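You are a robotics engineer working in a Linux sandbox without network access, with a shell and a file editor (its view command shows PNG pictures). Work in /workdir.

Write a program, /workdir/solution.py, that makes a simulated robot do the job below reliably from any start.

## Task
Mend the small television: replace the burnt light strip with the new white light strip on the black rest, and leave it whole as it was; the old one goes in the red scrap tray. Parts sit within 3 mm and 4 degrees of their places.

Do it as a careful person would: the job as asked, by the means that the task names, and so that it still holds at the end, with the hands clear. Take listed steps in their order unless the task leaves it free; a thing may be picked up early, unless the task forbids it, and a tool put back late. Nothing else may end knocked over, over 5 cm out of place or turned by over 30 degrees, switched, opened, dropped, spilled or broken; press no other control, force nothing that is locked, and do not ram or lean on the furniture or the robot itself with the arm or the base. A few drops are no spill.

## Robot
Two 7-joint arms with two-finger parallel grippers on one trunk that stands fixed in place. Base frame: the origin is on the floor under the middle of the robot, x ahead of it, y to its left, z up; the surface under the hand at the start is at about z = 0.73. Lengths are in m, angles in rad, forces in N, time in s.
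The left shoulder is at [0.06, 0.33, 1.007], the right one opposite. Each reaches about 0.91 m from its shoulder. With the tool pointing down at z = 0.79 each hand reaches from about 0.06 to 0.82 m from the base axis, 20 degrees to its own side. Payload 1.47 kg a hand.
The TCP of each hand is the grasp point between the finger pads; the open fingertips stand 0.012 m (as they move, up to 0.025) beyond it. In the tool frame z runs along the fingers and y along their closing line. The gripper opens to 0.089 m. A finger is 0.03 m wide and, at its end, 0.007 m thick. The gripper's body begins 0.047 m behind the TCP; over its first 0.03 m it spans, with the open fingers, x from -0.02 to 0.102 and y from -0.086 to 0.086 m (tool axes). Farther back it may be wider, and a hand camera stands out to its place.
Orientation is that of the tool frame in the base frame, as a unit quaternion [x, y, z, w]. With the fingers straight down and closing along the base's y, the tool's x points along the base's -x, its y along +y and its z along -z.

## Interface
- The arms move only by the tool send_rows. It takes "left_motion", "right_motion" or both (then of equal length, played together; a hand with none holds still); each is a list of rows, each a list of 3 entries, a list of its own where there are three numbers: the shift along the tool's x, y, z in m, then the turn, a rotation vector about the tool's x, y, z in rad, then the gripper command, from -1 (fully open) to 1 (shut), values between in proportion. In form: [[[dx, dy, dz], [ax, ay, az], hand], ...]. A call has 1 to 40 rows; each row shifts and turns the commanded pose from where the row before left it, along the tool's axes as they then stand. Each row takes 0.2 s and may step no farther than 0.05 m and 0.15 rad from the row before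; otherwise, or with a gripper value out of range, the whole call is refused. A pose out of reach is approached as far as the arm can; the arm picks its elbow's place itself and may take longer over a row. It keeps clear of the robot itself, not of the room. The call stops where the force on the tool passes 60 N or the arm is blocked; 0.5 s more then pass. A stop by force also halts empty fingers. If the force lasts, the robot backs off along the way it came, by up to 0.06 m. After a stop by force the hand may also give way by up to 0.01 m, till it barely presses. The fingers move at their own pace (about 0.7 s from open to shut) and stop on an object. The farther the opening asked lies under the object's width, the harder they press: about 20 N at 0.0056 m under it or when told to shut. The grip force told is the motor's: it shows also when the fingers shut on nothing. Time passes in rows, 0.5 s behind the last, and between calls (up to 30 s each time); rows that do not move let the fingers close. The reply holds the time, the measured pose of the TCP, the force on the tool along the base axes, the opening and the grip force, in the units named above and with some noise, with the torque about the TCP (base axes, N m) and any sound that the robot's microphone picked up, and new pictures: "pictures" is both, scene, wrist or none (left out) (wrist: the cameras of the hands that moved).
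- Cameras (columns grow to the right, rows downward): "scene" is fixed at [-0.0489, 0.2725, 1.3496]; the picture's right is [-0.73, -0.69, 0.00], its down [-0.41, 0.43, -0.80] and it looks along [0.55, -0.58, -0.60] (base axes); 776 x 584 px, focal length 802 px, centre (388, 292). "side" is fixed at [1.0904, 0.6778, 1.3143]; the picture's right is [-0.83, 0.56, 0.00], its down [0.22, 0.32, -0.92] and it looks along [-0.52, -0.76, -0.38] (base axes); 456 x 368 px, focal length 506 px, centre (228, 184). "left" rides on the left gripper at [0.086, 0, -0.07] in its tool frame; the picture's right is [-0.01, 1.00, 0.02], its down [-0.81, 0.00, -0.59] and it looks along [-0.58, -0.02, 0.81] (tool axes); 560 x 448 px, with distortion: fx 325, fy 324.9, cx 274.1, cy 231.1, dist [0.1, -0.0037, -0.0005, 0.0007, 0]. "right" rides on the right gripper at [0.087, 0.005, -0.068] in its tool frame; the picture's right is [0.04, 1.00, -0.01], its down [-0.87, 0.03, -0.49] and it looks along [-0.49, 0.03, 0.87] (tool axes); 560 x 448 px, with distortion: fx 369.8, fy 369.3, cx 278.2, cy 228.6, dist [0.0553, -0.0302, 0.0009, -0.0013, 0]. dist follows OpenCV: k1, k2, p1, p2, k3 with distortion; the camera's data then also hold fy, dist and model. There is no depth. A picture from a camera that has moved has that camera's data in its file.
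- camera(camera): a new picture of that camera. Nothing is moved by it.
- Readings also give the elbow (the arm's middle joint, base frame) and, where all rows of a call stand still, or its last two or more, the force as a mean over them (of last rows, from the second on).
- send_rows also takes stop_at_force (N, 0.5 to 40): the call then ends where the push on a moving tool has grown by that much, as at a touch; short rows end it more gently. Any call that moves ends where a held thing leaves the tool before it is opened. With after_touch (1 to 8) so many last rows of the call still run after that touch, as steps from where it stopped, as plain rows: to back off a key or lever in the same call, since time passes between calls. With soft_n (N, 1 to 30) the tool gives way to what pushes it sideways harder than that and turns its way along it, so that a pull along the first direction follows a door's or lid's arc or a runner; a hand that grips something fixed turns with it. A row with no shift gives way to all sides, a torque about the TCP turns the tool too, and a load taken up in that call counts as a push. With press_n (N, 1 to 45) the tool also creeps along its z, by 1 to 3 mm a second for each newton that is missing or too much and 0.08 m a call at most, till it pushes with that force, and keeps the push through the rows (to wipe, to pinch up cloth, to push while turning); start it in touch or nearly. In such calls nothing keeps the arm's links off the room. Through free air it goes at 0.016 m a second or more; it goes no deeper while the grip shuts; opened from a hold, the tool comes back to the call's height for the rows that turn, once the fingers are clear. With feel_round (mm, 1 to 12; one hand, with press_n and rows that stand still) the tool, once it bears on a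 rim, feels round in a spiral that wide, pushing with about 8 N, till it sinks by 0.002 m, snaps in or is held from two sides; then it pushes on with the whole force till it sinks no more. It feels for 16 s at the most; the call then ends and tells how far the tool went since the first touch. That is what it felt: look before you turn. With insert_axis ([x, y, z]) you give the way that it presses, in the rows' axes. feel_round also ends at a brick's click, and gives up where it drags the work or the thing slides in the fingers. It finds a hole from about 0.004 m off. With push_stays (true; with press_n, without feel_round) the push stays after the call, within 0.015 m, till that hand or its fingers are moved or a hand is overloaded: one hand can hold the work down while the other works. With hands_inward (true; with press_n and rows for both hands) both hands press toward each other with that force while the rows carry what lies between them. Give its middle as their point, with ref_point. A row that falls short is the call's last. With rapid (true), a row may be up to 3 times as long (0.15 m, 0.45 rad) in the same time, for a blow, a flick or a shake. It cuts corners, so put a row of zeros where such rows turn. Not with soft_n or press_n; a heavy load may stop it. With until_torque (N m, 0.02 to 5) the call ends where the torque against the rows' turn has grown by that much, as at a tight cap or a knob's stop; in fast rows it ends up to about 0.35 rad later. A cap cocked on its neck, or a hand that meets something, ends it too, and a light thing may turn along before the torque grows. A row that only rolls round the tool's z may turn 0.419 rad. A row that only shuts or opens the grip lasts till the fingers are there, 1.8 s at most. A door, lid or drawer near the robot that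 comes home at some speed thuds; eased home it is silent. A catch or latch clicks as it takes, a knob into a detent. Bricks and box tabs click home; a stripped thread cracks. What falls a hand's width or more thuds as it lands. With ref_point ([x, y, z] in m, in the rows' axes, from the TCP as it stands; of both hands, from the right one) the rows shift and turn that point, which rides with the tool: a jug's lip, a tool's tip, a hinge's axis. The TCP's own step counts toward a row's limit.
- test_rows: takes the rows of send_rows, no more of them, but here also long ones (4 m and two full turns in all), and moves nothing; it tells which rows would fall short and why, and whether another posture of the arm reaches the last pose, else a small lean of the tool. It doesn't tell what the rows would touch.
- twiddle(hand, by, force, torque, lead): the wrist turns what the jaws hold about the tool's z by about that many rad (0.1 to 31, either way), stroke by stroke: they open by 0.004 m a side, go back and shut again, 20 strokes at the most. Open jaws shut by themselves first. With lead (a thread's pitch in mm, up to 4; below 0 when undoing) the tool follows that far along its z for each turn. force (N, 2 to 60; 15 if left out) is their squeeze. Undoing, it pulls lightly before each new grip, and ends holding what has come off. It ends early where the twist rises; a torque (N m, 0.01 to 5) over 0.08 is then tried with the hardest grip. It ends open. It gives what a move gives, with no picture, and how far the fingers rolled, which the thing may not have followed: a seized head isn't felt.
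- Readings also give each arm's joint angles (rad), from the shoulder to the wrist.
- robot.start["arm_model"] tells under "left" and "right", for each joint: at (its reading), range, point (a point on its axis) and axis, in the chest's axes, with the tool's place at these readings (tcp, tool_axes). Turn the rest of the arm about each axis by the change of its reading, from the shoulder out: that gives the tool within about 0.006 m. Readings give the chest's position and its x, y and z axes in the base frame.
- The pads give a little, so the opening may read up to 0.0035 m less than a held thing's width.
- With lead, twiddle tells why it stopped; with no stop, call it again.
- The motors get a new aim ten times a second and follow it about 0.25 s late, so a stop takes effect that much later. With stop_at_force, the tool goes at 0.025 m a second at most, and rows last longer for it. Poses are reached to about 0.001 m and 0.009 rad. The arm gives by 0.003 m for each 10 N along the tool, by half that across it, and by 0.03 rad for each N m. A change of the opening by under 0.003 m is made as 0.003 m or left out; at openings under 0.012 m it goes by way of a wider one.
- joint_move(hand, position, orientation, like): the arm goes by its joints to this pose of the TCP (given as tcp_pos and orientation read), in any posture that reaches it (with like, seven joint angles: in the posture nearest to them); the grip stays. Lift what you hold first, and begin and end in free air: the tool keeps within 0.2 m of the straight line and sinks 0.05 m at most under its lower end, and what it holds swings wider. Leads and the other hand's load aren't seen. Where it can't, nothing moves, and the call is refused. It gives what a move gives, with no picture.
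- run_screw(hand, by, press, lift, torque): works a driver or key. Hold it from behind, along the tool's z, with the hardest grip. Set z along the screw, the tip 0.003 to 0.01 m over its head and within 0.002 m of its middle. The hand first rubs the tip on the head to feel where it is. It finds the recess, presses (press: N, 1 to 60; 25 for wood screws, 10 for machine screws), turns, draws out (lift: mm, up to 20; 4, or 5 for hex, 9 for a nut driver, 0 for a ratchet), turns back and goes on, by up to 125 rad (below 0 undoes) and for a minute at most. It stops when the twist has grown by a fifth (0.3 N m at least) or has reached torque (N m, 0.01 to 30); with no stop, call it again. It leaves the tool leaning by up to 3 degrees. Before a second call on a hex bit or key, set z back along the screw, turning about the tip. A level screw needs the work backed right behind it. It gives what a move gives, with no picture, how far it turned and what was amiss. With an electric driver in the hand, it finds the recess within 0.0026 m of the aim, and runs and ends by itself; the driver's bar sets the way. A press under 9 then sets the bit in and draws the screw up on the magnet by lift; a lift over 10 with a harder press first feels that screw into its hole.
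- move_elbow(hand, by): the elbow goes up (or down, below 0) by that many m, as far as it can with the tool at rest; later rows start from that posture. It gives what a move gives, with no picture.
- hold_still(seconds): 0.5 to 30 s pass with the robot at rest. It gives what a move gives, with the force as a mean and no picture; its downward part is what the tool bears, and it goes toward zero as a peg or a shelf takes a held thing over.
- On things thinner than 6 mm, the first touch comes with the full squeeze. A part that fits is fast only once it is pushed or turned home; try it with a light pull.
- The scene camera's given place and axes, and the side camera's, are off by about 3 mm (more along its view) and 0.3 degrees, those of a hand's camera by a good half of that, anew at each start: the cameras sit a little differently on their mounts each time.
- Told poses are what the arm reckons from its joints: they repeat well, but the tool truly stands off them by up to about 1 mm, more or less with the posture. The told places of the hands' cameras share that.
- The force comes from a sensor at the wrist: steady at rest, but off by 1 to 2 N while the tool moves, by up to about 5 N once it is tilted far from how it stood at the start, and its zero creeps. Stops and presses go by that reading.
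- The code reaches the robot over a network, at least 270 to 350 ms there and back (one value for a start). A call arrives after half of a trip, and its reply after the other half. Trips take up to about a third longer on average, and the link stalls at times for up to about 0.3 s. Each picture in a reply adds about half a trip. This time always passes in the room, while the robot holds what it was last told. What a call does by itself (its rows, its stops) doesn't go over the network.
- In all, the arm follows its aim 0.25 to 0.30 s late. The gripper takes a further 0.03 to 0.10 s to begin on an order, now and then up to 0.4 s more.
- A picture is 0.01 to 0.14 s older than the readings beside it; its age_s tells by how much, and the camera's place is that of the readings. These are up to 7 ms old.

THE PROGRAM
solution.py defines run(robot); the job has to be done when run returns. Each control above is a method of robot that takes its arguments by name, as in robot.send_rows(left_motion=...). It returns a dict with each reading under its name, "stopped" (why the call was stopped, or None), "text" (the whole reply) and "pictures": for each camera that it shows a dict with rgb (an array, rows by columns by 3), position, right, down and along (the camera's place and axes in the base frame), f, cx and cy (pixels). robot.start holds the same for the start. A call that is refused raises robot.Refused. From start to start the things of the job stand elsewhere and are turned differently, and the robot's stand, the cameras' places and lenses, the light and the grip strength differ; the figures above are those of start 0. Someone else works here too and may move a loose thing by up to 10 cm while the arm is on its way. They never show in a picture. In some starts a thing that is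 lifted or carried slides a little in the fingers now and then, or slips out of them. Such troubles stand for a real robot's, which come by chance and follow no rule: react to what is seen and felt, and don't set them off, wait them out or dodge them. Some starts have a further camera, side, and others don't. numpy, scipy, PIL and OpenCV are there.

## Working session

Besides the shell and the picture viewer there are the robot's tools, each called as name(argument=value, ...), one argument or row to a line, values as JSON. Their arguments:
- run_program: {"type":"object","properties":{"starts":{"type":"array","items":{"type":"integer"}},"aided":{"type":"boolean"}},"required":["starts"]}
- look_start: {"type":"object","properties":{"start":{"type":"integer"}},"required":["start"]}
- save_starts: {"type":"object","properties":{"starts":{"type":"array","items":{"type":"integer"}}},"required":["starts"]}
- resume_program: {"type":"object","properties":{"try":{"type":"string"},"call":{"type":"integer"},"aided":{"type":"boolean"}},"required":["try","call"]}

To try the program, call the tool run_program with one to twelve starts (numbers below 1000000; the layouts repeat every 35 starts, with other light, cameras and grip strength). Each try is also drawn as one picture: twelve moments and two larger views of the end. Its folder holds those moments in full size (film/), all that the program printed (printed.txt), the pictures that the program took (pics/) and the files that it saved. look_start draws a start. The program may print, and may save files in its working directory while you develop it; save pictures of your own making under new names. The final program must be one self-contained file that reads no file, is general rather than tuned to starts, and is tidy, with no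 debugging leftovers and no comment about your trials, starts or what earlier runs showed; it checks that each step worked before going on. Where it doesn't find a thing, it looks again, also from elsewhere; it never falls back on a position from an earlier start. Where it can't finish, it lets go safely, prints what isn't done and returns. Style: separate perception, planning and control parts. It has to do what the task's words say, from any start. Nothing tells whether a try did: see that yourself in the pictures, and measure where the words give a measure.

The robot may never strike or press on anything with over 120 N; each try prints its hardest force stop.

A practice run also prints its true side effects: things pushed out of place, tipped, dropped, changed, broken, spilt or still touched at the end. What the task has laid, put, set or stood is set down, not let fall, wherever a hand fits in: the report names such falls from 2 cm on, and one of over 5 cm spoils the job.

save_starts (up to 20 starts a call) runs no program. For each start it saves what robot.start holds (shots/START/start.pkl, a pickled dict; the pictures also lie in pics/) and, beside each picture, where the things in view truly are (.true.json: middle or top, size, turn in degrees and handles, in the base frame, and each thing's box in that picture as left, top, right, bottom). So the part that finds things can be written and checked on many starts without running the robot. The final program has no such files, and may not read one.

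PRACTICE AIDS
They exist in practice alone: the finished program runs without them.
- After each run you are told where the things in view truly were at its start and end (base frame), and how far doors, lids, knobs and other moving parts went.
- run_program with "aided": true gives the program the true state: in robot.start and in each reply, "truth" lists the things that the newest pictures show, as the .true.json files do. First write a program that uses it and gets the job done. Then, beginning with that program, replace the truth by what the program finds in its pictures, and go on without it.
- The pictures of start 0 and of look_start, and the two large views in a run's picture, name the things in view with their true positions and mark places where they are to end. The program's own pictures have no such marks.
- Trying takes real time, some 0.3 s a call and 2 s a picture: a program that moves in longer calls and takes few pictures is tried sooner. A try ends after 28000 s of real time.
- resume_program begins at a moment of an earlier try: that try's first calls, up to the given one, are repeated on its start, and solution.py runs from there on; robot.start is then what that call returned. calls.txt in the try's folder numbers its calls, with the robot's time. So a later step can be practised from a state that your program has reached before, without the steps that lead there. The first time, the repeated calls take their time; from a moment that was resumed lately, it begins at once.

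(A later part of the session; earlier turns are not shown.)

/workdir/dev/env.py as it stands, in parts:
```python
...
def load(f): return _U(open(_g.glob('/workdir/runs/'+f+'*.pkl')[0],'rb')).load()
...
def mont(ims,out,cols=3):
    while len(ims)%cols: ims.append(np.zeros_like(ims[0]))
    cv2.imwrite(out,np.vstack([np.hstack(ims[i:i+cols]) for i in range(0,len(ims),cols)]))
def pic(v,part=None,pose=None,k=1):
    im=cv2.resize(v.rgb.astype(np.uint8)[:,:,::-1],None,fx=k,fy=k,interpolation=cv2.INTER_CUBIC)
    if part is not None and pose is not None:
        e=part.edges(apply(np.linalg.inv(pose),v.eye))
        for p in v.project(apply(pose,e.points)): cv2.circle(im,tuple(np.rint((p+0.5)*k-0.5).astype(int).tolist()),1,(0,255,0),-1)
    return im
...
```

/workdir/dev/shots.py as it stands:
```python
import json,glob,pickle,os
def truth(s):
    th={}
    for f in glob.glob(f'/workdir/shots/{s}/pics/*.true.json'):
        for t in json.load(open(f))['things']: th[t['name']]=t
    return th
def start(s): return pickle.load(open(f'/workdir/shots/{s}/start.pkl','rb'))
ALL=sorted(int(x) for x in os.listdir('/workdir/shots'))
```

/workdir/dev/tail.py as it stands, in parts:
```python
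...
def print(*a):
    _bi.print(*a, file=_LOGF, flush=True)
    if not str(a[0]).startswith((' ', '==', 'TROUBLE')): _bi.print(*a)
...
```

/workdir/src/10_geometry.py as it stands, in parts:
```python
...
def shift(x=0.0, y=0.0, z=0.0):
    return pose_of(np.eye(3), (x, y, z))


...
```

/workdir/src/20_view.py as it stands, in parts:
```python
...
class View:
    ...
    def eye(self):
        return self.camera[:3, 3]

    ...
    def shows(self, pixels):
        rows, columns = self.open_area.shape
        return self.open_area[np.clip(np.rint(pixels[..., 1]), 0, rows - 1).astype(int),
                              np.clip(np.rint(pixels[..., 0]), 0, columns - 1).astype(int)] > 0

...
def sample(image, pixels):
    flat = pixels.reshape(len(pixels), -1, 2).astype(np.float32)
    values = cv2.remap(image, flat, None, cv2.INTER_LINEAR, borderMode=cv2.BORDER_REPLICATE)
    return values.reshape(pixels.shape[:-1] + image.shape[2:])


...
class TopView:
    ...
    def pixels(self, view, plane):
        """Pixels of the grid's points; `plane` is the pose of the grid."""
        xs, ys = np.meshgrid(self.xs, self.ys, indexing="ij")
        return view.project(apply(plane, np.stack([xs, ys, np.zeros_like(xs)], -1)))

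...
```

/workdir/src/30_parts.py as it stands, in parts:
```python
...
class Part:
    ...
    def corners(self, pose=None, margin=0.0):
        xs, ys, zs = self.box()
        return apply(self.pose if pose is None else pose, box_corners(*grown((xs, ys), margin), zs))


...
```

```bash
cd /workdir && cat src/70_job.py; cat build.py; cat dev/sub.py; cat dev/r.sh
```

```text
# =============================================================================
# The job
# =============================================================================

ATTEMPTS = 5    # at each step


class Repair(Worker):
    """Each step can be begun again from wherever a failed attempt has left the parts."""

    def __init__(self, robot):
        super().__init__(robot)
        self.survey = [View(picture, self.hands.tool(name), FULL_OPENING, self.hands.mount_errors[name])
                       if name in HANDS else View(picture) for name, picture in robot.start["pictures"].items()]
        self.latched = True
        self.side = None    # of the burnt strip

    def steps(self):
        return [("find the television", self.find_set),
                ("find the new strip and the scrap tray", self.find_loose_parts),
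                ("take off the screen", self.take_off_screen),
                ("take off the diffuser", self.take_off_diffuser),
                ("tell which strip is burnt", self.find_burnt_strip),
                ("pull the first post", functools.partial(self.pull_post, 1)),
                ("pull the second post", functools.partial(self.pull_post, -1)),
                ("put the burnt strip in the scrap tray", self.scrap_old_strip),
                ("fit the new strip", self.fit_new_strip),
                ("press on the first post", functools.partial(self.refit_post, 1)),
                ("press on the second post", functools.partial(self.refit_post, -1)),
                ("put back the diffuser", self.refit_diffuser),
                ("put back the screen", self.refit_screen),
                ("click the screen home", self.click_screen)]

    # --- Surveying ---

    def find_set(self):
        sightings = [spot_screen(view, shift(0.55, 0, 0.79), 0.6) for view in self.survey]
        if not any(sightings):
            self.look_round()
            raise Trouble("no camera shows it")
        rough = max(filter(None, sightings), key=lambda sighting: sighting.support * sighting.share)
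        self.use(Bench(rough.pose, rough.growth), self.survey)
        hand, tool = self.choose_view(self.bench.screen.corners(margin=0.04))
        views = [self.look_from(hand, tool)]
        aside = self.planner.sidestep(hand, self.bench.screen.corners(margin=0.015))
        if aside is not None:
            views.append(self.look_from(hand, aside))
        exact = measure_screen(views, rough.pose) if aside is not None else None
        if exact is None:
            self.survey = views + [self.look("scene")]
            self.vain_eyes.append(views[0].eye)
            raise Trouble("it can't be measured from here")
        self.survey += views + [self.look("scene")]
        self.use(Bench(exact.pose, exact.growth), self.survey)

    def look_round(self):
        """Begin the survey afresh, with both hands a little higher and turned."""
        for hand in HANDS:
            unwinding = np.sign(self.hands.joints(hand)[6]) * SIDE[hand]
            self.hands.move(hand, raised(self.hands.aims[hand], 0.02) @ turn(Z, 0.8 * unwinding))
        self.survey = [self.look(camera) for camera in ("scene", *HANDS)]

    def find_loose_parts(self):
        bench = self.bench
        for part, rest_height in ((bench.new_strip, 0.012), (bench.tray, 0.0)):
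            near = raised(bench.on_table(part, bench.case.pose @ shift(-0.1)), rest_height)
            for views in ([view for view in self.survey if view.tool is not None], self.survey[:1]):
                if part.pose is None:
                    part.pose = self.scan(part, views, near, 0.4)
            if part.pose is None:
                self.locate(part)

    # --- Taking apart ---

    def take_off_screen(self):
        bench, screen = self.bench, self.bench.screen
        if self.latched:
            self.unlatch_screen()
        elif bench.diffuser.pose is not None:    # the screen may have dragged it along
            view = self.view_of(bench.diffuser.corners(margin=0.05))
            view.hide(screen.corners(margin=0.01))
            self.track(bench.diffuser, view, radius=0.08)
        for side in (1, -1):
            if not self.planner.parking(screen):
                beside = bench.on_table(screen, bench.case.pose @ shift(-0.05, side * 0.3))
                self.survey.append(self.view_of(screen.corners(beside, margin=0.04)))
                self.use(bench, self.survey)
        _, _, place = self.pick(screen, lambda: self.planner.parking(screen))
        if overlap(screen.corners(), bench.case.corners()):
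            self.latched = not self.lift_off()
            if self.latched:
                raise Trouble("its catch still holds")
            bench.put_in_set(bench.diffuser, shift(z=bench.diffuser.seat_height))
        self.set_down(place)

    def unlatch_screen(self):
        screen = self.bench.screen
        hand, _, prop, outward = required(self.planner.pry(), "the hands can't get at it")
        self.travel(OTHER[hand], screen.pose @ approach_to(prop, outward)[0], 0.0)
        _, _, prop, outward = self.pick(screen, self.planner.pry)
        self.latched = not self.pry(prop, outward)
        self.let_go()
        if self.latched:
            raise Trouble("its catch doesn't let go")

    def take_off_diffuser(self):
        diffuser = self.bench.diffuser
        self.inspect(self.bench.screen)
        _, _, place = self.pick(diffuser, lambda: self.planner.parking(diffuser))
        self.set_down(place)

    def find_burnt_strip(self):
        bench, case = self.bench, self.bench.case
        view = self.view_of(case.corners(margin=0.015))
        if not self.track(case, view):
            self.locate(case)
        redness = {side: bench.old_strip.shade([view], case.pose @ case.seat(side), REDNESS) for side in (-1, 1)}
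        self.side = max(redness, key=redness.get)
        if not redness[self.side] > redness[-self.side] + 0.1:
            self.vain_eyes.append(view.eye)
            raise Trouble("both strips look alike from here")
        bench.put_in_set(bench.old_strip, case.seat(self.side))
        for (side, end), post in bench.posts.items():
            bench.put_in_set(post, case.pin(side, end))

    def pull_post(self, end):
        case, post = self.bench.case, self.bench.posts[self.side, end]
        self.pick(post, lambda: self.planner.grip(post, case.pose @ case.lane(end)))
        if not self.twist_off():
            raise Trouble("it doesn't come off")
        hand = self.set_down(case.pose @ case.lane(end))
        if not self.track(case, self.look(hand)):    # the twisting may have turned it
            self.inspect(case)
        self.bench.put_in_set(post, inverse(case.pose) @ post.pose)

    def scrap_old_strip(self):
        strip, tray = self.bench.old_strip, self.bench.tray

        def place():
            return facing(raised(tray.pose, -tray.depth - strip.bottom), strip.pose)

        if self.is_scrapped():
            return
        hand, _ = self.pick(strip, lambda: self.planner.grip(strip, place()))
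        self.bench.case.filled_seats = (-self.side,)
        self.carry(place())
        view = self.look(hand)
        view.hide(strip.corners(margin=0.003))
        if not self.track(tray, view, partly=True):
            self.locate(tray)
        self.set_down(place())
        if not self.is_scrapped():
            raise Trouble("it doesn't lie in the tray")

    def is_scrapped(self):
        strip, tray = self.bench.old_strip, self.bench.tray
        self.inspect(tray)
        if strip not in self.bench.in_set:
            self.inspect(strip)
        return tray.covers(strip.corners()) and strip.corners()[:, 2].max() < tray.pose[2, 3] + 0.003

    # --- Putting together ---

    def fit_new_strip(self):
        strip, case = self.bench.new_strip, self.bench.case
        seat = case.seat(self.side)
        strip.pose = facing(strip.pose, case.pose)
        strip.outline_shows = not overlap(strip.corners(), case.corners())
        self.inspect(case)
        hand, _ = self.pick(strip, lambda: self.planner.grip(strip, case.pose @ seat))
        with self.or_put_back():
            self.carry(case.pose @ seat)
            strip.outline_shows = False
            self.see_held(self.look(hand))
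            self.insert(seat, case.pin_height, slack=0.0025, camera=hand)
        self.leave_in_seat(seat, hand)
        case.filled_seats = (-1, 1)

    def refit_post(self, end):
        case, post = self.bench.case, self.bench.posts[self.side, end]
        pin = case.pin(self.side, end)
        if post.covers((case.pose @ pin)[:3, 3]):
            self.pull_post(end)
        hand, _ = self.pick(post, lambda: self.planner.grip(post, case.pose @ pin))
        with self.or_put_back():
            self.carry(case.pose @ pin)
            self.insert(pin, case.pin_height, slack=case.pin_height - 0.0008)
            clicked = self.press(hand, post.pose[:3, 3], most_force=11.0, twists=TWISTS)
            self.check_hold()
            if not clicked:
                raise Trouble("it doesn't click")
        self.release()
        self.bench.put_in_set(post, pin)

    def refit_diffuser(self):
        diffuser = self.bench.diffuser
        if not self.is_seated(diffuser, or_else=self.take_off_diffuser):
            self.refit_panel(diffuser, self.bench.case, diffuser.seat_height, slack=0.002)

    def refit_screen(self):
        screen, diffuser = self.bench.screen, self.bench.diffuser
        if not self.is_seated(screen, or_else=self.take_off_screen):
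            self.refit_panel(screen, diffuser, screen.seat_height - diffuser.seat_height, slack=0.004)

    def is_seated(self, panel, or_else):
        """Whether a panel lies in its seat. If it lies amiss on the case, `or_else` is done."""
        case, seat = self.bench.case, shift(z=panel.seat_height)
        if overlap(panel.corners(), case.corners()):
            self.inspect(panel)
            if lies_at(panel, case.pose @ seat):
                self.bench.put_in_set(panel, seat)
                return True
            or_else()
        return False

    def refit_panel(self, panel, base, height, slack):
        """Lay a panel into its seat, at this height on a base. The other hand's camera sees first the base and then
        the held panel from one and the same pose, so that its errors drop out."""
        planned = raised(base.pose, height)
        hand, grip = required(self.planner.grip(panel, planned), f"no hand can get at the {panel.name}")
        self.travel(hand, raised(panel.pose @ grip, HOVER), open_width(panel))
        both = np.vstack([base.corners(margin=0.005), panel.corners(raised(planned, 0.025), margin=0.005)])
        carrying = self.planner.carry_room(hand, panel, grip, [planned, raised(planned, 0.03)])
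        watcher, lookout = self.choose_view(both, [OTHER[hand]], carrying)
        if not self.track(base, self.look_from(watcher, lookout)):
            self.locate(base)
        place = raised(level(base.pose[:3, 3], yaw_of(base.pose)), height)
        if difference(place, planned)[0] > 0.012:
            raise Trouble(f"the {base.name} has been moved")
        seat = inverse(self.bench.case.pose) @ place
        self.pick(panel, lambda: self.planner.grip(panel, place, hands=[hand]))
        with self.or_put_back():
            self.carry(place)
            self.see_held(self.look_from(watcher, lookout))
            self.insert(seat, -panel.bottom - height, slack, watcher)
        self.leave_in_seat(seat, watcher)

    def click_screen(self):
        screen = self.bench.screen
        hand, pose = self.hover(screen, lambda: self.planner.fingertip_on(screen, -screen.depth * Z), 0.0)
        target = screen.pose @ pose
        self.go(hand, raised(target, 0.014))
        clicked = self.hands.touch(hand, raised(target, -0.008)) and self.press(hand, screen.pose[:3, 3], most_force=50.0)
        self.go(hand, raised(target, HOVER))
        if not clicked:
            raise Trouble("its catch doesn't take")


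def run(robot):
    repair = Repair(robot)
    steps = repair.steps()
    for index, (name, step) in enumerate(steps):
        repair.vain_eyes.clear()
        for _ in range(ATTEMPTS):
            try:
                step()
                break
            except (Trouble, robot.Refused) as trouble:
                print(f"Couldn't {name}: {trouble}.")
                repair.stand_back()
        else:
            print("Not done:", "; ".join(name for name, _ in steps[index:]))
            return
    repair.stand_back()
"""build.py [final] | [resume RUN STEP [CALL]] [stop STEP] [extra FILE]"""
import sys,glob,re
a=sys.argv[1:]
s='\n\n\n'.join(open(f).read().strip('\n') for f in sorted(glob.glob('/workdir/src/*.py')))+'\n'
if 'final' not in a:
    res=None
    if 'resume' in a:
        i=a.index('resume'); run,step=a[i+1],int(a[i+2])
        call=int(a[i+3]) if len(a)>i+3 and a[i+3].isdigit() else min(int(re.findall(r'_(\d+)\.pkl',f)[0]) for f in glob.glob(f'/workdir/runs/{run}/state{step}_*.pkl'))
        res=(run,step,call); print(res)
    if 'extra' in a: s+=open(a[a.index('extra')+1]).read()
    s+=f"\nRESUME={res}\nSTOP={int(a[a.index('stop')+1]) if 'stop' in a else None}\n"+open('/workdir/dev/tail.py').read()
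open('/workdir/solution.py','w').write(s)
def sub(f,a,b):
    f='/workdir/'+f
    s=open(f).read(); assert s.count(a)==1,(f,a,s.count(a)); open(f,'w').write(s.replace(a,b))

G='src/10_geometry.py'; V='src/20_view.py'; T='src/30_parts.py'; F='src/35_finding.py'; P='src/40_planning.py'; C='src/50_control.py'; S='src/60_skills.py'; J='src/70_job.py'
def cut(f,a,b,new):
    s=open('/workdir/'+f).read(); i=s.index(a); j=s.index(b,i) if b else len(s); open('/workdir/'+f,'w').write(s[:i]+new+s[j:])
for d in /workdir/runs/$1_*; do echo "## $(basename $d) $(tail -1 $d/log.txt | cut -c1-150)"; grep -E "TROUBLE|MISSED|leant|REFUSED|thud|left the|slid|slip|crack|Traceback" $d/log.txt | cut -c1-${W:-190} | head -${N:-12}; grep "short" $d/log.txt | awk '{printf "%s %s, ", substr($2,1,3), $NF}'; echo; done
```

```bash
cd /workdir && cat dev/env.py dev/tail.py dev/plan.py dev/all.sh; ls dev runs | head -150
```

```text
import glob as _g,sys,pickle,time
for _f in sorted(_g.glob('/workdir/src/[1-9]*.py')): exec(compile(open(_f).read(),_f,'exec'))
sys.path.insert(0,'/workdir/dev')
import shots
np.set_printoptions(suppress=True,precision=4,linewidth=170)
def tool_of(d,h): return pose_of(Rotation.from_quat(d[h+'_orientation']).as_matrix(),d[h+'_tcp_pos'])
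_M={}
def mount(s,h):
    if (s,h) not in _M:
        d=shots.start(s); _M[s,h]=measure_mount_error([d['pictures'][h]],[tool_of(d,h)])[0]
    return _M[s,h]
def oldview(f,h='right',s=0):
    d=pickle.load(open('/workdir/runs/'+f+'.pkl','rb'))
    return View(d['pic'],tool_of(d['read'],h),d['read'][h+'_gripper_width'],mount(s,h))
def draw(v,part,pose,name,k=2):
    im=cv2.resize(v.rgb.astype(np.uint8)[:,:,::-1],None,fx=k,fy=k,interpolation=cv2.INTER_CUBIC)
    e=part.edges(apply(np.linalg.inv(pose),v.eye))
    for p in v.project(apply(pose,e.points)): cv2.circle(im,tuple(np.rint((p+0.5)*k-0.5).astype(int).tolist()),1,(0,0,255),-1)
    cv2.imwrite(name,im)
def rep(tag,s): print(tag,s.pose[:3,3],np.degrees([yaw_of(s.pose),s.pose[2,0],s.pose[2,1]]).round(2),round(s.growth,4),s.support,round(s.share,2))
class _U(pickle.Unpickler):
    def persistent_load(s,k): return None if k=='robot' else globals()[k]
def _setstate(s,d): s.__dict__.update(d); s.rgb=s.rgb.astype(np.float32)
View.__setstate__=_setstate
def load(f): return _U(open(_g.glob('/workdir/runs/'+f+'*.pkl')[0],'rb')).load()
TRUE={'screen':'silver-framed screen','diffuser':'white diffuser panel','case':'small television case','burnt strip':'burnt light strip','new strip':'white light strip','post':'blue support post','scrap tray':'red scrap tray'}
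def part_in(d,name,k=0): return [p for p in d['parts'] if p.name==name][k]
def true_pose(d,part):
    ts=[t for t in d['truth'] if t['name']==TRUE[part.name]]
    if not ts: return None
    t=min(ts,key=lambda t:np.linalg.norm(part.pose[:3,3]-t['centre']))
    return facing(level((*t['centre'][:2],t['centre'][2]-(part.top+part.bottom)/2),np.radians(t['yaw']+90)),part.pose)
def mont(ims,out,cols=3):
    while len(ims)%cols: ims.append(np.zeros_like(ims[0]))
    cv2.imwrite(out,np.vstack([np.hstack(ims[i:i+cols]) for i in range(0,len(ims),cols)]))
def pic(v,part=None,pose=None,k=1):
    im=cv2.resize(v.rgb.astype(np.uint8)[:,:,::-1],None,fx=k,fy=k,interpolation=cv2.INTER_CUBIC)
    if part is not None and pose is not None:
        e=part.edges(apply(np.linalg.inv(pose),v.eye))
        for p in v.project(apply(pose,e.points)): cv2.circle(im,tuple(np.rint((p+0.5)*k-0.5).astype(int).tolist()),1,(0,255,0),-1)
    return im
def picview(f,s,h=None,opening=0.0149):
    import json
    p=json.load(open('/workdir/runs/'+f+'.json')); p['rgb']=cv2.imread('/workdir/runs/'+f+'.png')[:,:,::-1]
    if h is None: return View(p)
    d=shots.start(s); m=inverse(tool_of(d,h))@View(d['pictures'][h]).camera
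    return View(p,View(p).camera@inverse(m),opening,mount(s,h))
def masked(v,part=None,pose=None):
    im=pic(v,part,pose); im[v.open_area==0]=im[v.open_area==0]*np.array([0.6,0.6,1.0]); return im


# ----------------------------------------------------------------- development only
import pickle as _pk, time as _time, traceback as _tb
np.set_printoptions(suppress=True, precision=4, linewidth=200)
import builtins as _bi
_LOGF = open('log.txt', 'w')
def print(*a):
    _bi.print(*a, file=_LOGF, flush=True)
    if not str(a[0]).startswith((' ', '==', 'TROUBLE')): _bi.print(*a)
class _Log:
    def __init__(s, robot, n=0):
        s._r = robot; s.start = robot.start; s.Refused = robot.Refused; s.n = n; s.truth = []; s.t = 0
    def __getattr__(s, name):
        f = getattr(s._r, name)
        def call(**kw):
            try: rep = f(**kw)
            except s.Refused as e:
                print('   REFUSED', name, e); raise
            s.n += 1
            if rep.get('truth') and name == 'camera': s.truth = rep['truth']
            if name != 'camera':
                h = kw.get('hand') or ('left' if 'left_motion' in kw else 'right'); s.t = rep['time_s']
                extra = [l[:150] for l in rep['text'].split('\n') if not l.startswith(('left_', 'right_', 'chest', 'time_s')) and 'joints allow' not in l]
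                extra = [('touch' if 'changed by as much' in l else l) for l in extra]
                print('  %d %s %s%s t%.0f p%s F%s w%.4f q3=%.2f q7=%.2f %s' % (s.n, name[:5], h[0], len(kw.get(h + '_motion', [])) or '', rep['time_s'], rep[h + '_tcp_pos'],
                      rep.get(h + '_mean force', rep[h + '_ft_force']), rep[h + '_gripper_width'], rep[h + '_joint angles'][2], rep[h + '_joint angles'][6], extra or ''))
                if 'left_motion' in kw and 'right_motion' in kw: print('          r p%s F%s w%.4f' % (rep['right_tcp_pos'], rep.get('right_mean force', rep['right_ft_force']), rep['right_gripper_width']))
            return rep
        return call
class _P(_pk.Pickler):
    def persistent_id(s, o):
        if isinstance(o, _Log): return 'robot'
        if isinstance(o, type) and globals().get(o.__name__) is o and o.__module__ == __name__: return o.__name__
class _U(_pk.Unpickler):
    def persistent_load(s, k): return _L if k == 'robot' else globals()[k]
View.__getstate__ = lambda s: {**s.__dict__, 'rgb': s.rgb.astype(np.uint8), '_channels': {}}
def _setstate(s, d): s.__dict__.update(d); s.rgb = s.rgb.astype(np.float32)
View.__setstate__ = _setstate
def _dump(o, name):
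    with open(name, 'wb') as f: _P(f).dump(o)
_look = Worker.look
def _look2(s, camera):
    v = _look(s, camera); v.n = _L.n; print('  %d look %s' % (_L.n, camera))
    b = s.bench
    _dump(dict(view=v, truth=_L.truth, parts=b.placed_parts() if b else []), 'v%03d.pkl' % _L.n); return v
Worker.look = _look2
_TRUE = {'screen': 'silver-framed screen', 'diffuser': 'white diffuser panel', 'case': 'small television case', 'burnt strip': 'burnt light strip',
         'new strip': 'white light strip', 'post': 'blue support post', 'scrap tray': 'red scrap tray'}
_best = best_sighting
def best_sighting(part, views, guesses, freedom, slack=0.005, least_share=0.6, partly=False):
    s = _best(part, views, guesses, freedom, slack, least_share, partly); ok = s is not None
    if not ok and guesses: s = max((fit(part, views, g, freedom, slack) for g in guesses), key=lambda s: s.support * s.share)
    if s:
        mid = apply(s.pose, (0, 0, (part.top + part.bottom) / 2)); err = ''
        ts = [t for t in _L.truth if t['name'] == _TRUE[part.name]]
        if ts:
            t = min(ts, key=lambda t: np.linalg.norm(mid - t['centre']))
            err = 'ERR %s %.1f' % (((mid - t['centre']) * 1000).round(1), (np.degrees(yaw_of(s.pose)) - t['yaw']) % 180 - 90)
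        print('     %s %s %s %s size %.4f n%d %.2f moved %s %s' % ('saw' if ok else 'MISSED', part.name, s.pose[:3, 3], np.degrees([yaw_of(s.pose), s.pose[2, 0], s.pose[2, 1]]).round(1),
              s.growth * part.scale, s.support, s.share, ((s.pose[:3, 3] - guesses[0][:3, 3]) * 1000).round(1), err))
    return s if ok else None
_lower = Worker.lower
def _lower2(s, goal):
    name = s.hold.part.name; r = _lower(s, goal); print('     short %s %.1f' % (name, 1000 * r)); return r
Worker.lower = _lower2
_run, _steps, _Repair = run, Repair.steps, Repair
def run(robot):
    global _L
    _L = _Log(robot, RESUME[2] if RESUME else 0)
    def steps(s):
        def wrap(i, name, step):
            def go():
                print('== step %d %s: call %d t%.0f cpu %.0f' % (i, name, _L.n, _L.t, _time.process_time()))
                if i: _dump(s, 'state%d_%d.pkl' % (i, _L.n))
                if i == STOP: raise SystemExit
                try: step()
                except Trouble as e:
                    print('TROUBLE', name, '->', e); raise
            return name, go
        return [wrap(i, *x) for i, x in enumerate(_steps(s))][RESUME[1] if RESUME else 0:]
    Repair.steps = steps
    if RESUME:
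        old = _U(open('/workdir/runs/%s/state%d_%d.pkl' % RESUME, 'rb')).load()
        Repair.__init__ = lambda s, robot: s.__dict__.update(old.__dict__)
    try: _run(_L)
    except SystemExit: pass
    print('END call %d t%.0f cpu %.0f' % (_L.n, _L.t, _time.process_time()))
exec(open('/workdir/dev/env.py').read())
import os
class Fake:
    """kinematic robot, perfect perception"""
    class Refused(Exception): pass
    def __init__(s,n):
        s.start=shots.start(n); s.r=dict(s.start); s.arms={h:Arm(s.start,h) for h in HANDS}; s.t=0; s.n=0; s.log=[]; s.step=0
    def set(s,h,T,w=None):
        s.r[h+'_tcp_pos']=T[:3,3].tolist(); s.r[h+'_orientation']=Rotation.from_matrix(T[:3,:3]).as_quat().tolist()
        q=s.arms[h].posture(T)
        if q is not None: s.r[h+'_joint angles']=q.tolist()
        elif s.n>4: s.log.append('unreach%d'%s.step)
        if q is not None and s.R.planner.wall and np.max(s.arms[h].skeleton(q)[:,:2]@s.R.planner.wall[0])>s.R.planner.wall[1]+0.003: s.log.append('WALL')
        if w is not None: s.r[h+'_gripper_width']=w
        g=gap_between(*[s.arms[k].balls(np.array(s.r[k+'_joint angles']),s.r[k+'_gripper_width']) for k in HANDS])
        if g<(-0.02 if s.r['left_gripper_width']==s.r['right_gripper_width']==0.0128 else 0): s.log.append('gap%d %.3f'%(s.step,g))
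        s.n+=1
        return {**s.r,'stopped':None,'heard':'pop snap'}
    def send_rows(s,**kw):
        for h in HANDS:
            if h+'_motion' not in kw: continue
            T=tool_of(s.r,h)
            for d,a,g in kw[h+'_motion'][:-3 if 'stop_at_force' in kw and len(kw[h+'_motion'])>3 else None]:
                assert np.linalg.norm(d)<=0.05 and np.linalg.norm(a)<=0.15; T=T@shift(*d)@turn(a); s.t+=0.2
            s.t+=0.9
            rep=s.set(h,T,(1-g)/2*FULL_OPENING if g<1 else 0.0128)
        if 'stop_at_force' in kw and s.step==13: rep['stopped']='touch'
        return rep
    def joint_move(s,hand,position,orientation,like):
        s.t+=3; s.log.append('j'+hand[0]); return s.set(hand,pose_of(Rotation.from_quat(orientation).as_matrix(),position))
    def camera(s,camera):
        s.n+=1; s.log.append('c'+camera[0]); p=dict(s.start['pictures'][camera])
        if camera in HANDS:
            C=tool_of(s.r,camera)@inverse(tool_of(s.start,camera))@View(p).camera
            p.update(rgb=np.full_like(p['rgb'],100),right=C[:3,0],down=C[:3,1],along=C[:3,2],position=C[:3,3])
        return {'pictures':{camera:p}}
def trial(n,side,jit=0,verbose=False):
    global spot_screen,measure_screen
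    rng=np.random.default_rng(n*7+side+1+int(jit*1000))
    th=shots.truth(n); t=th['silver-framed screen']; S=t['size'][0]/0.2654
    P=level((*t['centre'][:2],t['foot_top_z'][1]),np.radians(t['yaw']+90))
    spot_screen=measure_screen=lambda *a:Sighting(P,S,100,1,True)
    f=Fake(n); R=Repair(f)
    def scan(part,*a,**k):
        t=th['red scrap tray' if isinstance(part,Tray) else 'white light strip']
        return facing(level((*t['centre'][:2],t['centre'][2]-(part.top+part.bottom)/2),np.radians(t['yaw']+90)),P)
    R.scan=scan; R.track=lambda *a,**k:True
    Strip.shade=lambda s,v,pose,c: float(side*(inverse(R.bench.case.pose)@pose)[0,3]>0)
    hover=R.hover
    def hover2(part,*a):
        c=hover(part,*a); hand,grip=c[:2]
        f.log.append('[%s %d/%d]'%(hand[0].upper(),np.degrees(yaw_of(grip)).round(),np.degrees(np.arcsin(grip[2,0])).round())); return c
    R.hover=hover2
    vo=R.choose_view
    def vo2(points,*a,**k):
        h,T=vo(points,*a,**k); d=(T@R.hands.mounts[h])[:3,3]-points.mean(0)
        fb=finger_balls(R.hands.opening(h)); fb[:,:3]=apply(T,fb[:,:3])
        if a: f.log.append('W%.2f/%d/%.2f'%(np.linalg.norm(d),np.degrees(np.arccos(unit(d)[2])),hidden_share(d+points.mean(0),rim_of(points),np.vstack([a[1],fb]))))
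        return h,T
    R.choose_view=vo2; f.R=R
    out=[]; t0=time.process_time()
    import io,contextlib
    for name,step in R.steps():
        try:
            with contextlib.redirect_stdout(io.StringIO()): step()
        except Trouble as e: f.log.append('TROUBLE %s: %s'%(name,e)); break
        if name=='take off the screen':
            q=inverse(R.bench.case.pose)@R.bench.screen.pose; f.log.append('park(%.2f %.2f %d)'%(*q[:2,3],np.degrees(yaw_of(q))))
        f.log.append('|'); f.step+=1
    print(n,side,'n%d t%d cpu%d'%(f.n,f.t,time.process_time()-t0),' '.join(x for x in f.log if verbose or x[0] not in 'c|j'),flush=True)
    return R
if __name__=='__main__':
    for n in ([int(x) for x in sys.argv[1:]] or range(35)): trial(n,int(os.environ.get('SIDE',1)))
cd /workdir; export OMP_NUM_THREADS=1
python dev/plan.py $(seq 0 17) > /tmp/p0.txt 2>&1 & python dev/plan.py $(seq 18 34) > /tmp/p1.txt 2>&1; wait; cat /tmp/p0.txt /tmp/p1.txt > /tmp/p.txt
dev:
all.sh
ba.py
env.py
fingers.py
kin0.py
lib0.py
mk.py
mont.py
ortho.py
plan.py
pop_head.py
pop_head2.py
pop_head3.py
pop_head4.py
r.sh
shots.py
sub.py
t.py
tail.py
x.py

runs:
003_start0
004_start0
005_start0
006_start0
007_start0
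008_start0
009_start0
010_start0
011_start0
012_start0
014_start0
015_start0
016_start0
017_start0
017_start35
018_start0
018_start105
018_start35
018_start70
019_start0
019_start105
019_start35
019_start70
020_start35
020_start70
021_start35
021_start70
022_start35
022_start70
023_start0
024_start35
024_start70
025_start35
025_start70
026_start140
026_start175
026_start35
026_start70
027_start140
027_start210
027_start35
027_start70
028_start5
028_start7
029_start7
030_start7
031_start0
031_start3
032_start0
033_start1
033_start2
033_start3
033_start4
034_start1
034_start5
034_start6
034_start7
035_start1
035_start6
035_start8
035_start9
036_start1
037_start10
037_start11
037_start12
037_start13
037_start14
037_start15
037_start16
037_start17
037_start5
037_start6
037_start8
037_start9
038_start12
039_start11
039_start12
039_start15
039_start18
039_start19
039_start20
039_start21
039_start22
039_start23
039_start24
039_start25
039_start26
```

```bash
cd /workdir && cat dev/shots.py; python - <<'E'
exec(open('/workdir/dev/env.py').read())
for k,t in shots.truth(18).items(): print(k,t['centre'],t['size'],t.get('yaw'))
E
grep -n "step 8" -A60 runs/039_start15/log.txt | cut -c1-170 | head -100; nproc
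```

```text
import json,glob,pickle,os
def truth(s):
    th={}
    for f in glob.glob(f'/workdir/shots/{s}/pics/*.true.json'):
        for t in json.load(open(f))['things']: th[t['name']]=t
    return th
def start(s): return pickle.load(open(f'/workdir/shots/{s}/start.pkl','rb'))
ALL=sorted(int(x) for x in os.listdir('/workdir/shots'))
small television case [0.591, 0.029, 0.748] [0.256, 0.159, 0.038] -94.0
white light strip [0.461, 0.09, 0.746] [0.219, 0.018, 0.009] -101.0
silver-framed screen [0.591, 0.029, 0.776] [0.264, 0.166, 0.029] -94.0
183:== step 8 fit the new strip: call 126 t278 cpu 26
184-  127 joint r t281 p[0.6477, 0.1241, 0.9004] F[-0.1, 0.1, 0.4] w0.0000 q3=0.01 q7=0.37 
185-  128 look right
186-     saw case [0.7076 0.1398 0.7671] [32.1  0.  -0. ] size 0.9672 n195 1.00 moved [ 0.3 -1.   0.2] ERR [-0.4 -0.2 -0.2] 0.1
187-  129 joint r t284 p[0.522, -0.1966, 1.0904] F[0.0, 0.2, 0.2] w0.0000 q3=-0.05 q7=-0.00 
188-TROUBLE fit the new strip -> the right hand can't make way
189-Couldn't fit the new strip: the right hand can't make way.
190:== step 8 fit the new strip: call 129 t284 cpu 55
191-  130 joint r t315 p[0.6481, 0.1227, 0.9025] F[0.1, -0.1, -0.3] w0.0000 q3=0.01 q7=0.36 
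192-  131 look right
193-     saw case [0.7071 0.1399 0.767 ] [32.1  0.  -0. ] size 0.9672 n197 1.00 moved [-0.5  0.1 -0.2] ERR [-0.9 -0.1 -0.4] 0.1
194-  132 joint r t319 p[0.5214, -0.1953, 1.0901] F[0.2, -0.1, -0.2] w0.0000 q3=-0.05 q7=-0.00 
195-TROUBLE fit the new strip -> the right hand can't make way
196-Couldn't fit the new strip: the right hand can't make way.
197:== step 8 fit the new strip: call 132 t319 cpu 85
198-  133 joint r t351 p[0.6472, 0.1231, 0.9015] F[0.2, 0.2, -0.2] w0.0000 q3=0.01 q7=0.37 
199-  134 look right
200-     saw case [0.7074 0.1399 0.7668] [32.1  0.  -0. ] size 0.9672 n196 1.00 moved [ 0.3 -0.  -0.2] ERR [-0.6 -0.1 -0.6] 0.1
201-  135 joint r t354 p[0.5209, -0.1972, 1.091] F[0.2, 0.0, -0.2] w0.0000 q3=-0.05 q7=-0.00 
202-TROUBLE fit the new strip -> the right hand can't make way
203-Couldn't fit the new strip: the right hand can't make way.
204:== step 8 fit the new strip: call 135 t354 cpu 115
205-  136 joint r t386 p[0.6474, 0.1236, 0.902] F[0.9, 0.7, -0.1] w0.0000 q3=0.01 q7=0.36 
206-  137 look right
207-     saw case [0.7074 0.1397 0.767 ] [32.1  0.  -0. ] size 0.9672 n196 1.00 moved [-0.  -0.2  0.3] ERR [-0.6 -0.3 -0.4] 0.1
208-  138 joint r t389 p[0.5212, -0.1973, 1.0909] F[0.1, 0.0, 0.1] w0.0000 q3=-0.06 q7=0.00 
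209-TROUBLE fit the new strip -> the right hand can't make way
210-Couldn't fit the new strip: the right hand can't make way.
211:== step 8 fit the new strip: call 138 t389 cpu 145
212-  139 joint r t420 p[0.6472, 0.1232, 0.9011] F[0.5, 0.3, -0.1] w0.0000 q3=0.01 q7=0.37 
213-  140 look right
214-     saw case [0.7075 0.1398 0.767 ] [32.1  0.  -0. ] size 0.9672 n196 1.00 moved [ 0.1  0.1 -0. ] ERR [-0.5 -0.2 -0.4] 0.1
215-  141 joint r t424 p[0.5215, -0.1955, 1.0903] F[0.4, -0.3, -0.4] w0.0000 q3=-0.05 q7=0.00 
216-TROUBLE fit the new strip -> the right hand can't make way
217-Couldn't fit the new strip: the right hand can't make way.
218-Not done: fit the new strip; press on the first post; press on the second post; put back the diffuser; put back the screen; click the screen home
219-END call 141 t424 cpu 175
2Traceback (most recent call last):
  File "<stdin>", line 2, in <module>
KeyError: 'centre'
```

View /workdir/shots/18/pics/000_scene.png

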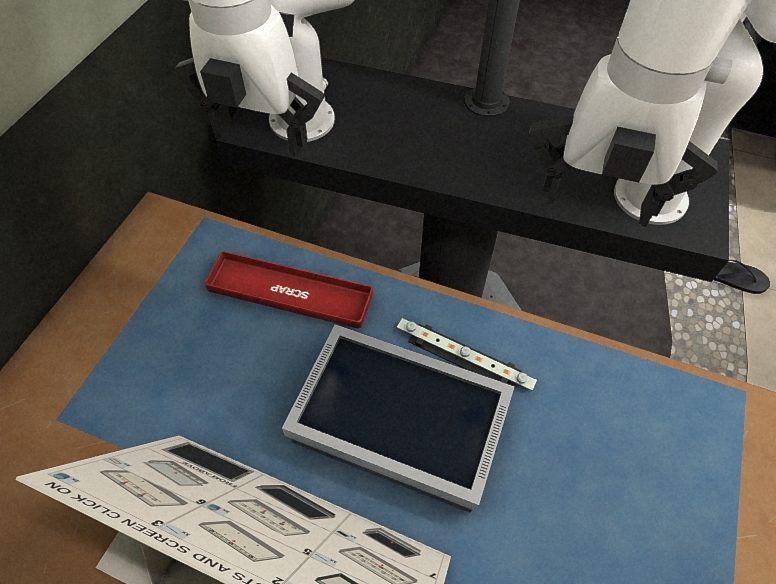

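```bash
cd /workdir && cat > dev/park.py <<'E'
exec(open('/workdir/dev/env.py').read())
import os
def topview(R,b):
    out=np.zeros(b.bare.shape+(3,),np.float32); best=np.full(b.bare.shape,-1.0)
    xs,ys=np.meshgrid(b.grid.xs,b.grid.ys,indexing='ij')
    for v in R.survey:
        px=b.grid.pixels(v,shift(z=b.table)); col=sample(v.rgb,px); seen=v.shows(px)
        steep=(v.eye[2]-b.table)/np.sqrt((xs-v.eye[0])**2+(ys-v.eye[1])**2+(v.eye[2]-b.table)**2)
        m=seen&(steep>best); out[m]=col[m]; best[m]=steep[m]
    return out[:,:,::-1].astype(np.uint8).copy()
def show(R,b,poses,tag):
    im=cv2.resize(topview(R,b),None,fx=2,fy=2)
    cs,_=cv2.findContours(cv2.resize(b.bare,None,fx=2,fy=2,interpolation=0),cv2.RETR_LIST,cv2.CHAIN_APPROX_NONE); cv2.drawContours(im,cs,-1,(0,255,255),1)
    for pose,c in poses:
        cells=np.column_stack(b.grid.cells(b.screen.corners(pose))[::-1])*2
        cv2.polylines(im,[cv2.convexHull(cells.astype(np.int32))],True,c,1)
    im=im[::-1,::-1][160:440,:].copy(); cv2.putText(im,tag,(5,20),0,0.7,(255,255,255),2); return im
if __name__=='__main__':
    ims=[]
    for r in sys.argv[1:]:
        R=load(r+'/state3_'); b=R.bench
        ims.append(show(R,b,[(b.screen.pose,(0,255,0))],r[9:]))
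    mont(ims,'/tmp/m.png',3)
E
python dev/park.py $(ls runs | grep ^039)
```

```text
(no output)
```

View /tmp/m.png

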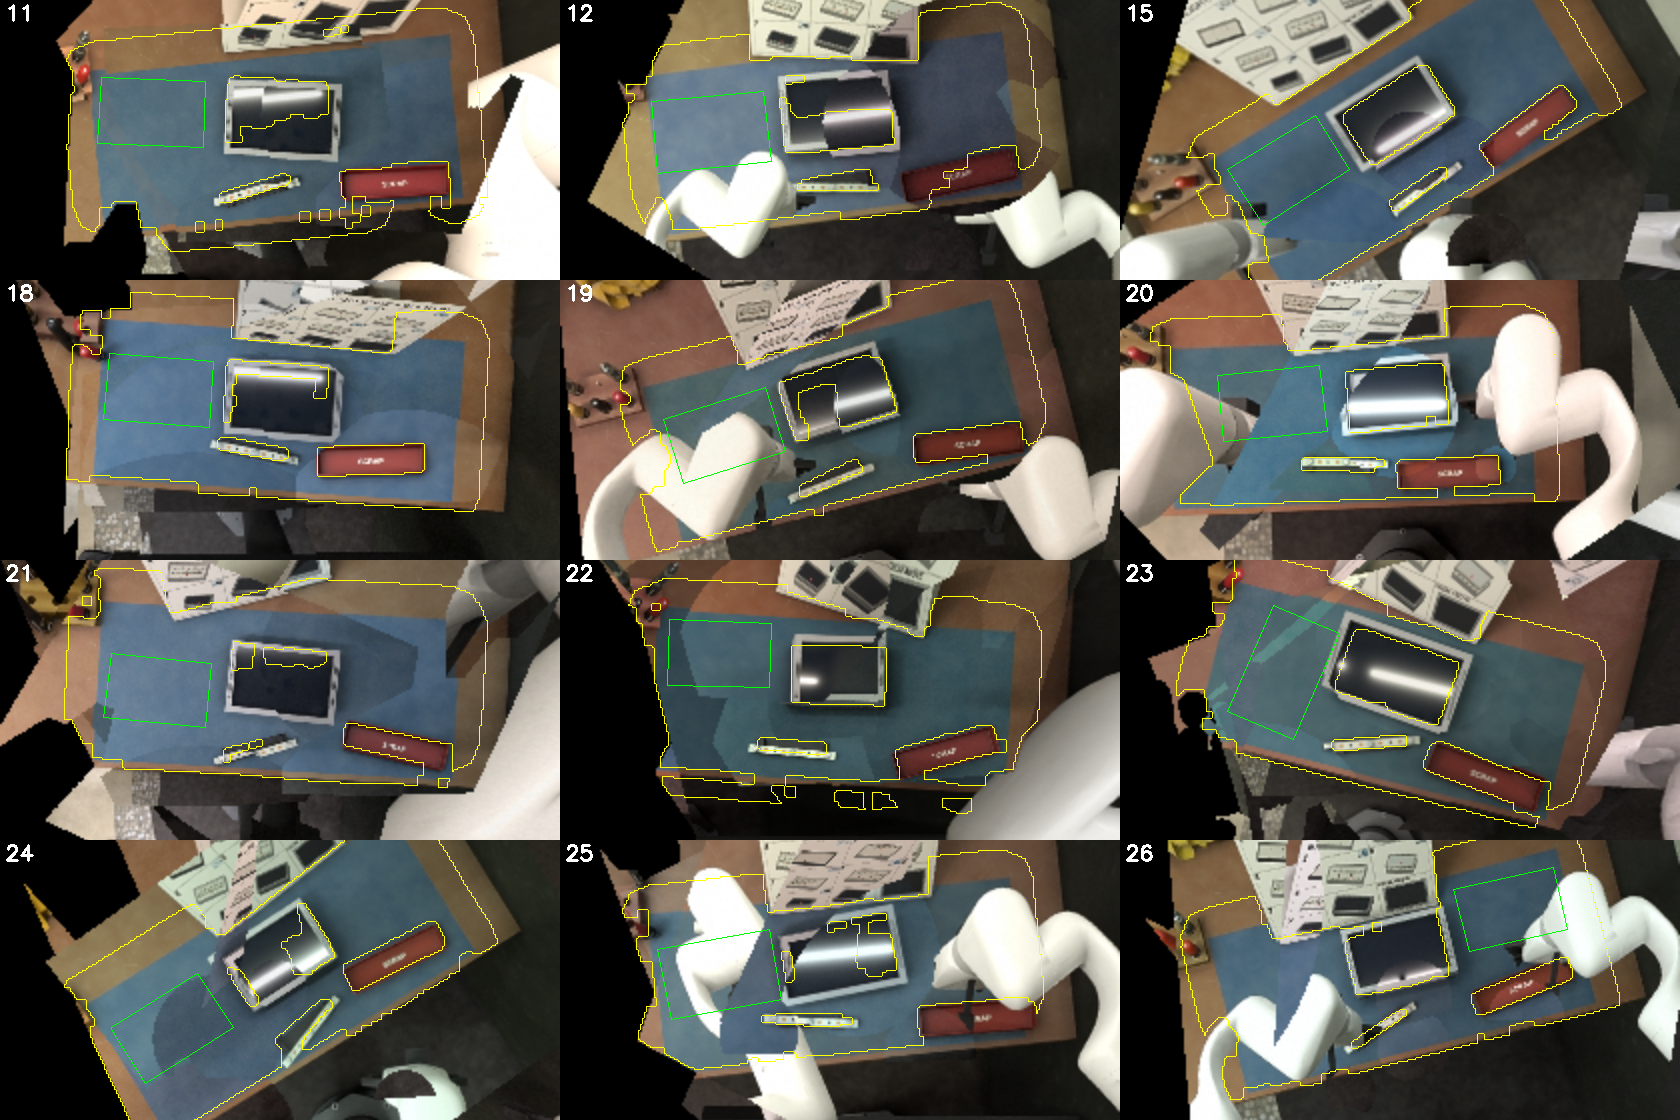

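```bash
cd /workdir && ls runs/039_start18 | head -80; ls runs/039_start18/film; sed -n 1,75p runs/039_start18/log.txt | cut -c1-150 | tail -32; cat runs/039_start18/*.txt | grep -i -B1 -A3 "vision" | head -30
```

```text
calls.txt
film
film.png
log.txt
pics
printed.txt
solution.py
state10_202.pkl
state11_215.pkl
state12_237.pkl
state13_257.pkl
state1_5.pkl
state2_5.pkl
state3_46.pkl
state4_62.pkl
state5_65.pkl
state6_80.pkl
state7_94.pkl
state8_116.pkl
state9_136.pkl
state9_177.pkl
v002.pkl
v004.pkl
v005.pkl
v012.pkl
v028.pkl
v046.pkl
v048.pkl
v052.pkl
v062.pkl
v065.pkl
v069.pkl
v079.pkl
v080.pkl
v083.pkl
v093.pkl
v094.pkl
v098.pkl
v100.pkl
v105.pkl
v110.pkl
v114.pkl
v116.pkl
v120.pkl
v122.pkl
v127.pkl
v129.pkl
v131.pkl
v136.pkl
v138.pkl
v176.pkl
v179.pkl
v204.pkl
v221.pkl
v222.pkl
v228.pkl
v230.pkl
v232.pkl
v237.pkl
v241.pkl
v242.pkl
v248.pkl
v250.pkl
v252.pkl
v257.pkl
v260.pkl
00_0s.png
01_30s.png
02_55s.png
03_85s.png
04_110s.png
05_144s.png
06_182s.png
07_232s.png
08_290s.png
09_360s.png
10_448s.png
11_543s.png
  26 send_ l3 t66 p[0.5083, -0.0648, 0.8688] F[0.2, 0.3, -0.3] w0.0360 q3=-0.01 q7=2.22 
  27 send_ l3 t73 p[0.5149, 0.0349, 0.8689] F[0.0, 0.0, 0.1] w0.0360 q3=-0.04 q7=2.07 
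  28 look left
     saw screen [0.5916 0.03   0.7923] [-3.9 -0.7  0.1] size 0.9935 n121 0.92 moved [0.1 0.3 1.1] ERR [0.4 1.  0.9] 0.1
  29 send_ l2 t74 p[0.5154, 0.0348, 0.8282] F[-0.1, 0.0, -0.2] w0.0360 q3=-0.04 q7=2.05 
  30 send_ l16 t79 p[0.5159, 0.0346, 0.8076] F[-1.0, 0.2, 0.5] w0.0360 q3=-0.04 q7=2.05 ['touch']
  31 send_ l1 t80 p[0.5154, 0.0357, 0.8086] F[-0.5, 0.4, -0.2] w0.0360 q3=-0.04 q7=2.05 
  32 send_ l2 t82 p[0.5155, 0.0345, 0.8088] F[-0.41, 0.31, -0.08] w0.0136 q3=-0.04 q7=2.05 
  33 send_ l5 t83 p[0.5147, 0.0352, 0.8115] F[0.01, 0.21, -1.6] w0.0136 q3=-0.04 q7=2.06 
  34 send_ l5 t85 p[0.5144, 0.0355, 0.8155] F[-0.05, 0.07, -1.54] w0.0136 q3=-0.05 q7=2.07 
  35 send_ l5 t87 p[0.5148, 0.0357, 0.8184] F[-0.34, 0.28, -1.51] w0.0136 q3=-0.05 q7=2.07 
  36 send_ l5 t89 p[0.5144, 0.0358, 0.8214] F[-0.13, 0.26, -1.48] w0.0136 q3=-0.05 q7=2.07 
  37 send_ l5 t91 p[0.5144, 0.0359, 0.8243] F[-0.12, 0.28, -1.57] w0.0136 q3=-0.05 q7=2.07 
  38 send_ l5 t93 p[0.5141, 0.0358, 0.8268] F[-0.01, 0.13, -1.45] w0.0136 q3=-0.05 q7=2.07 
  39 send_ l5 t95 p[0.5138, 0.0362, 0.83] F[-0.09, 0.41, -1.54] w0.0136 q3=-0.05 q7=2.07 
  40 send_ l5 t97 p[0.5146, 0.0365, 0.8333] F[-0.13, -0.03, -1.78] w0.0136 q3=-0.05 q7=2.07 
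  41 send_ l17 t101 p[0.5358, 0.3343, 0.8246] F[0.3, 0.2, -1.0] w0.0136 q3=-0.25 q7=1.44 
  42 send_ l1 t102 p[0.5355, 0.3346, 0.8246] F[0.0, 0.2, -1.5] w0.0136 q3=-0.25 q7=1.44 
  43 send_ l36 t110 p[0.5361, 0.3349, 0.776] F[0.0, 0.6, 1.0] w0.0136 q3=-0.22 q7=1.38 ['touch']
     short screen -0.3
  44 send_ l2 t112 p[0.5361, 0.3347, 0.776] F[-0.13, 0.21, 0.37] w0.0360 q3=-0.22 q7=1.39 
  45 send_ l3 t113 p[0.5359, 0.3348, 0.836] F[0.2, 0.3, 0.1] w0.0360 q3=-0.25 q7=1.43 
  46 look left
     saw screen [0.6122 0.3295 0.759 ] [-4.  -0.7 -0.1] size 0.9935 n130 1.00 moved [0.  0.5 0.2] ERR [0.  1.5 0.6] -0.0
== step 3 take off the diffuser: call 46 t113 cpu 20
  47 send_ l13 t118 p[0.5579, 0.3309, 0.9416] F[-0.3, 0.0, 0.0] w0.0360 q3=-0.23 q7=0.03 
  48 look left
     saw screen [0.6107 0.3276 0.7586] [-4.1 -0.1 -0.1] size 0.9935 n167 1.00 moved [-1.5 -1.9 -0.4] ERR [-1.3 -0.5  0.2] -0.1
  49 send_ l2 t121 p[0.558, 0.3311, 0.9415] F[-0.19, 0.2, 0.1] w0.0312 q3=-0.23 q7=0.03 
  50 joint l t124 p[0.5162, 0.035, 0.8747] F[0.1, 0.6, 0.1] w0.0312 q3=0.04 q7=-1.06 
  51 send_ l1 t125 p[0.5176, 0.0348, 0.8562] F[0.1, 0.0, 0.6] w0.0312 q3=0.04 q7=-1.05 
  52 look left
281 542.9 s send_rows
== step 0 find the television: call 0 t0 cpu 1
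     saw screen [0.5929 0.0271 0.79  ] [-4.  0. -0.] size 1.0000 n195 1.00 moved [-0.2 -1.   0. ] 
     MISSED screen [ 0.7285 -0.1394  0.79  ] [-6.7  0.  -0. ] size 0.8709 n103 0.50 moved [ 1.6 -6.3  0. ] 
     saw screen [0.5909 0.03   0.79  ] [-4. -0.  0.] size 0.9929 n210 0.81 moved [-2.2 -3.1 -0. ] 
```

```bash
cd /workdir && python - <<'E'
exec(open('/workdir/dev/env.py').read())
ims=[cv2.resize(cv2.imread(f'runs/039_start18/film/{f}'),(560,448)) for f in ('00_0s.png','03_85s.png','04_110s.png')]
for f in ('v002','v004','v028','v046','v048'): ims.append(pic(load('039_start18/'+f)['view']))
ims.append(cv2.resize(cv2.imread('shots/18/pics/000_left.png'),(560,448)))
mont(ims,'/tmp/m.png')
E
ls shots/*/pics/*side.png | wc -l
```

```text
55
```

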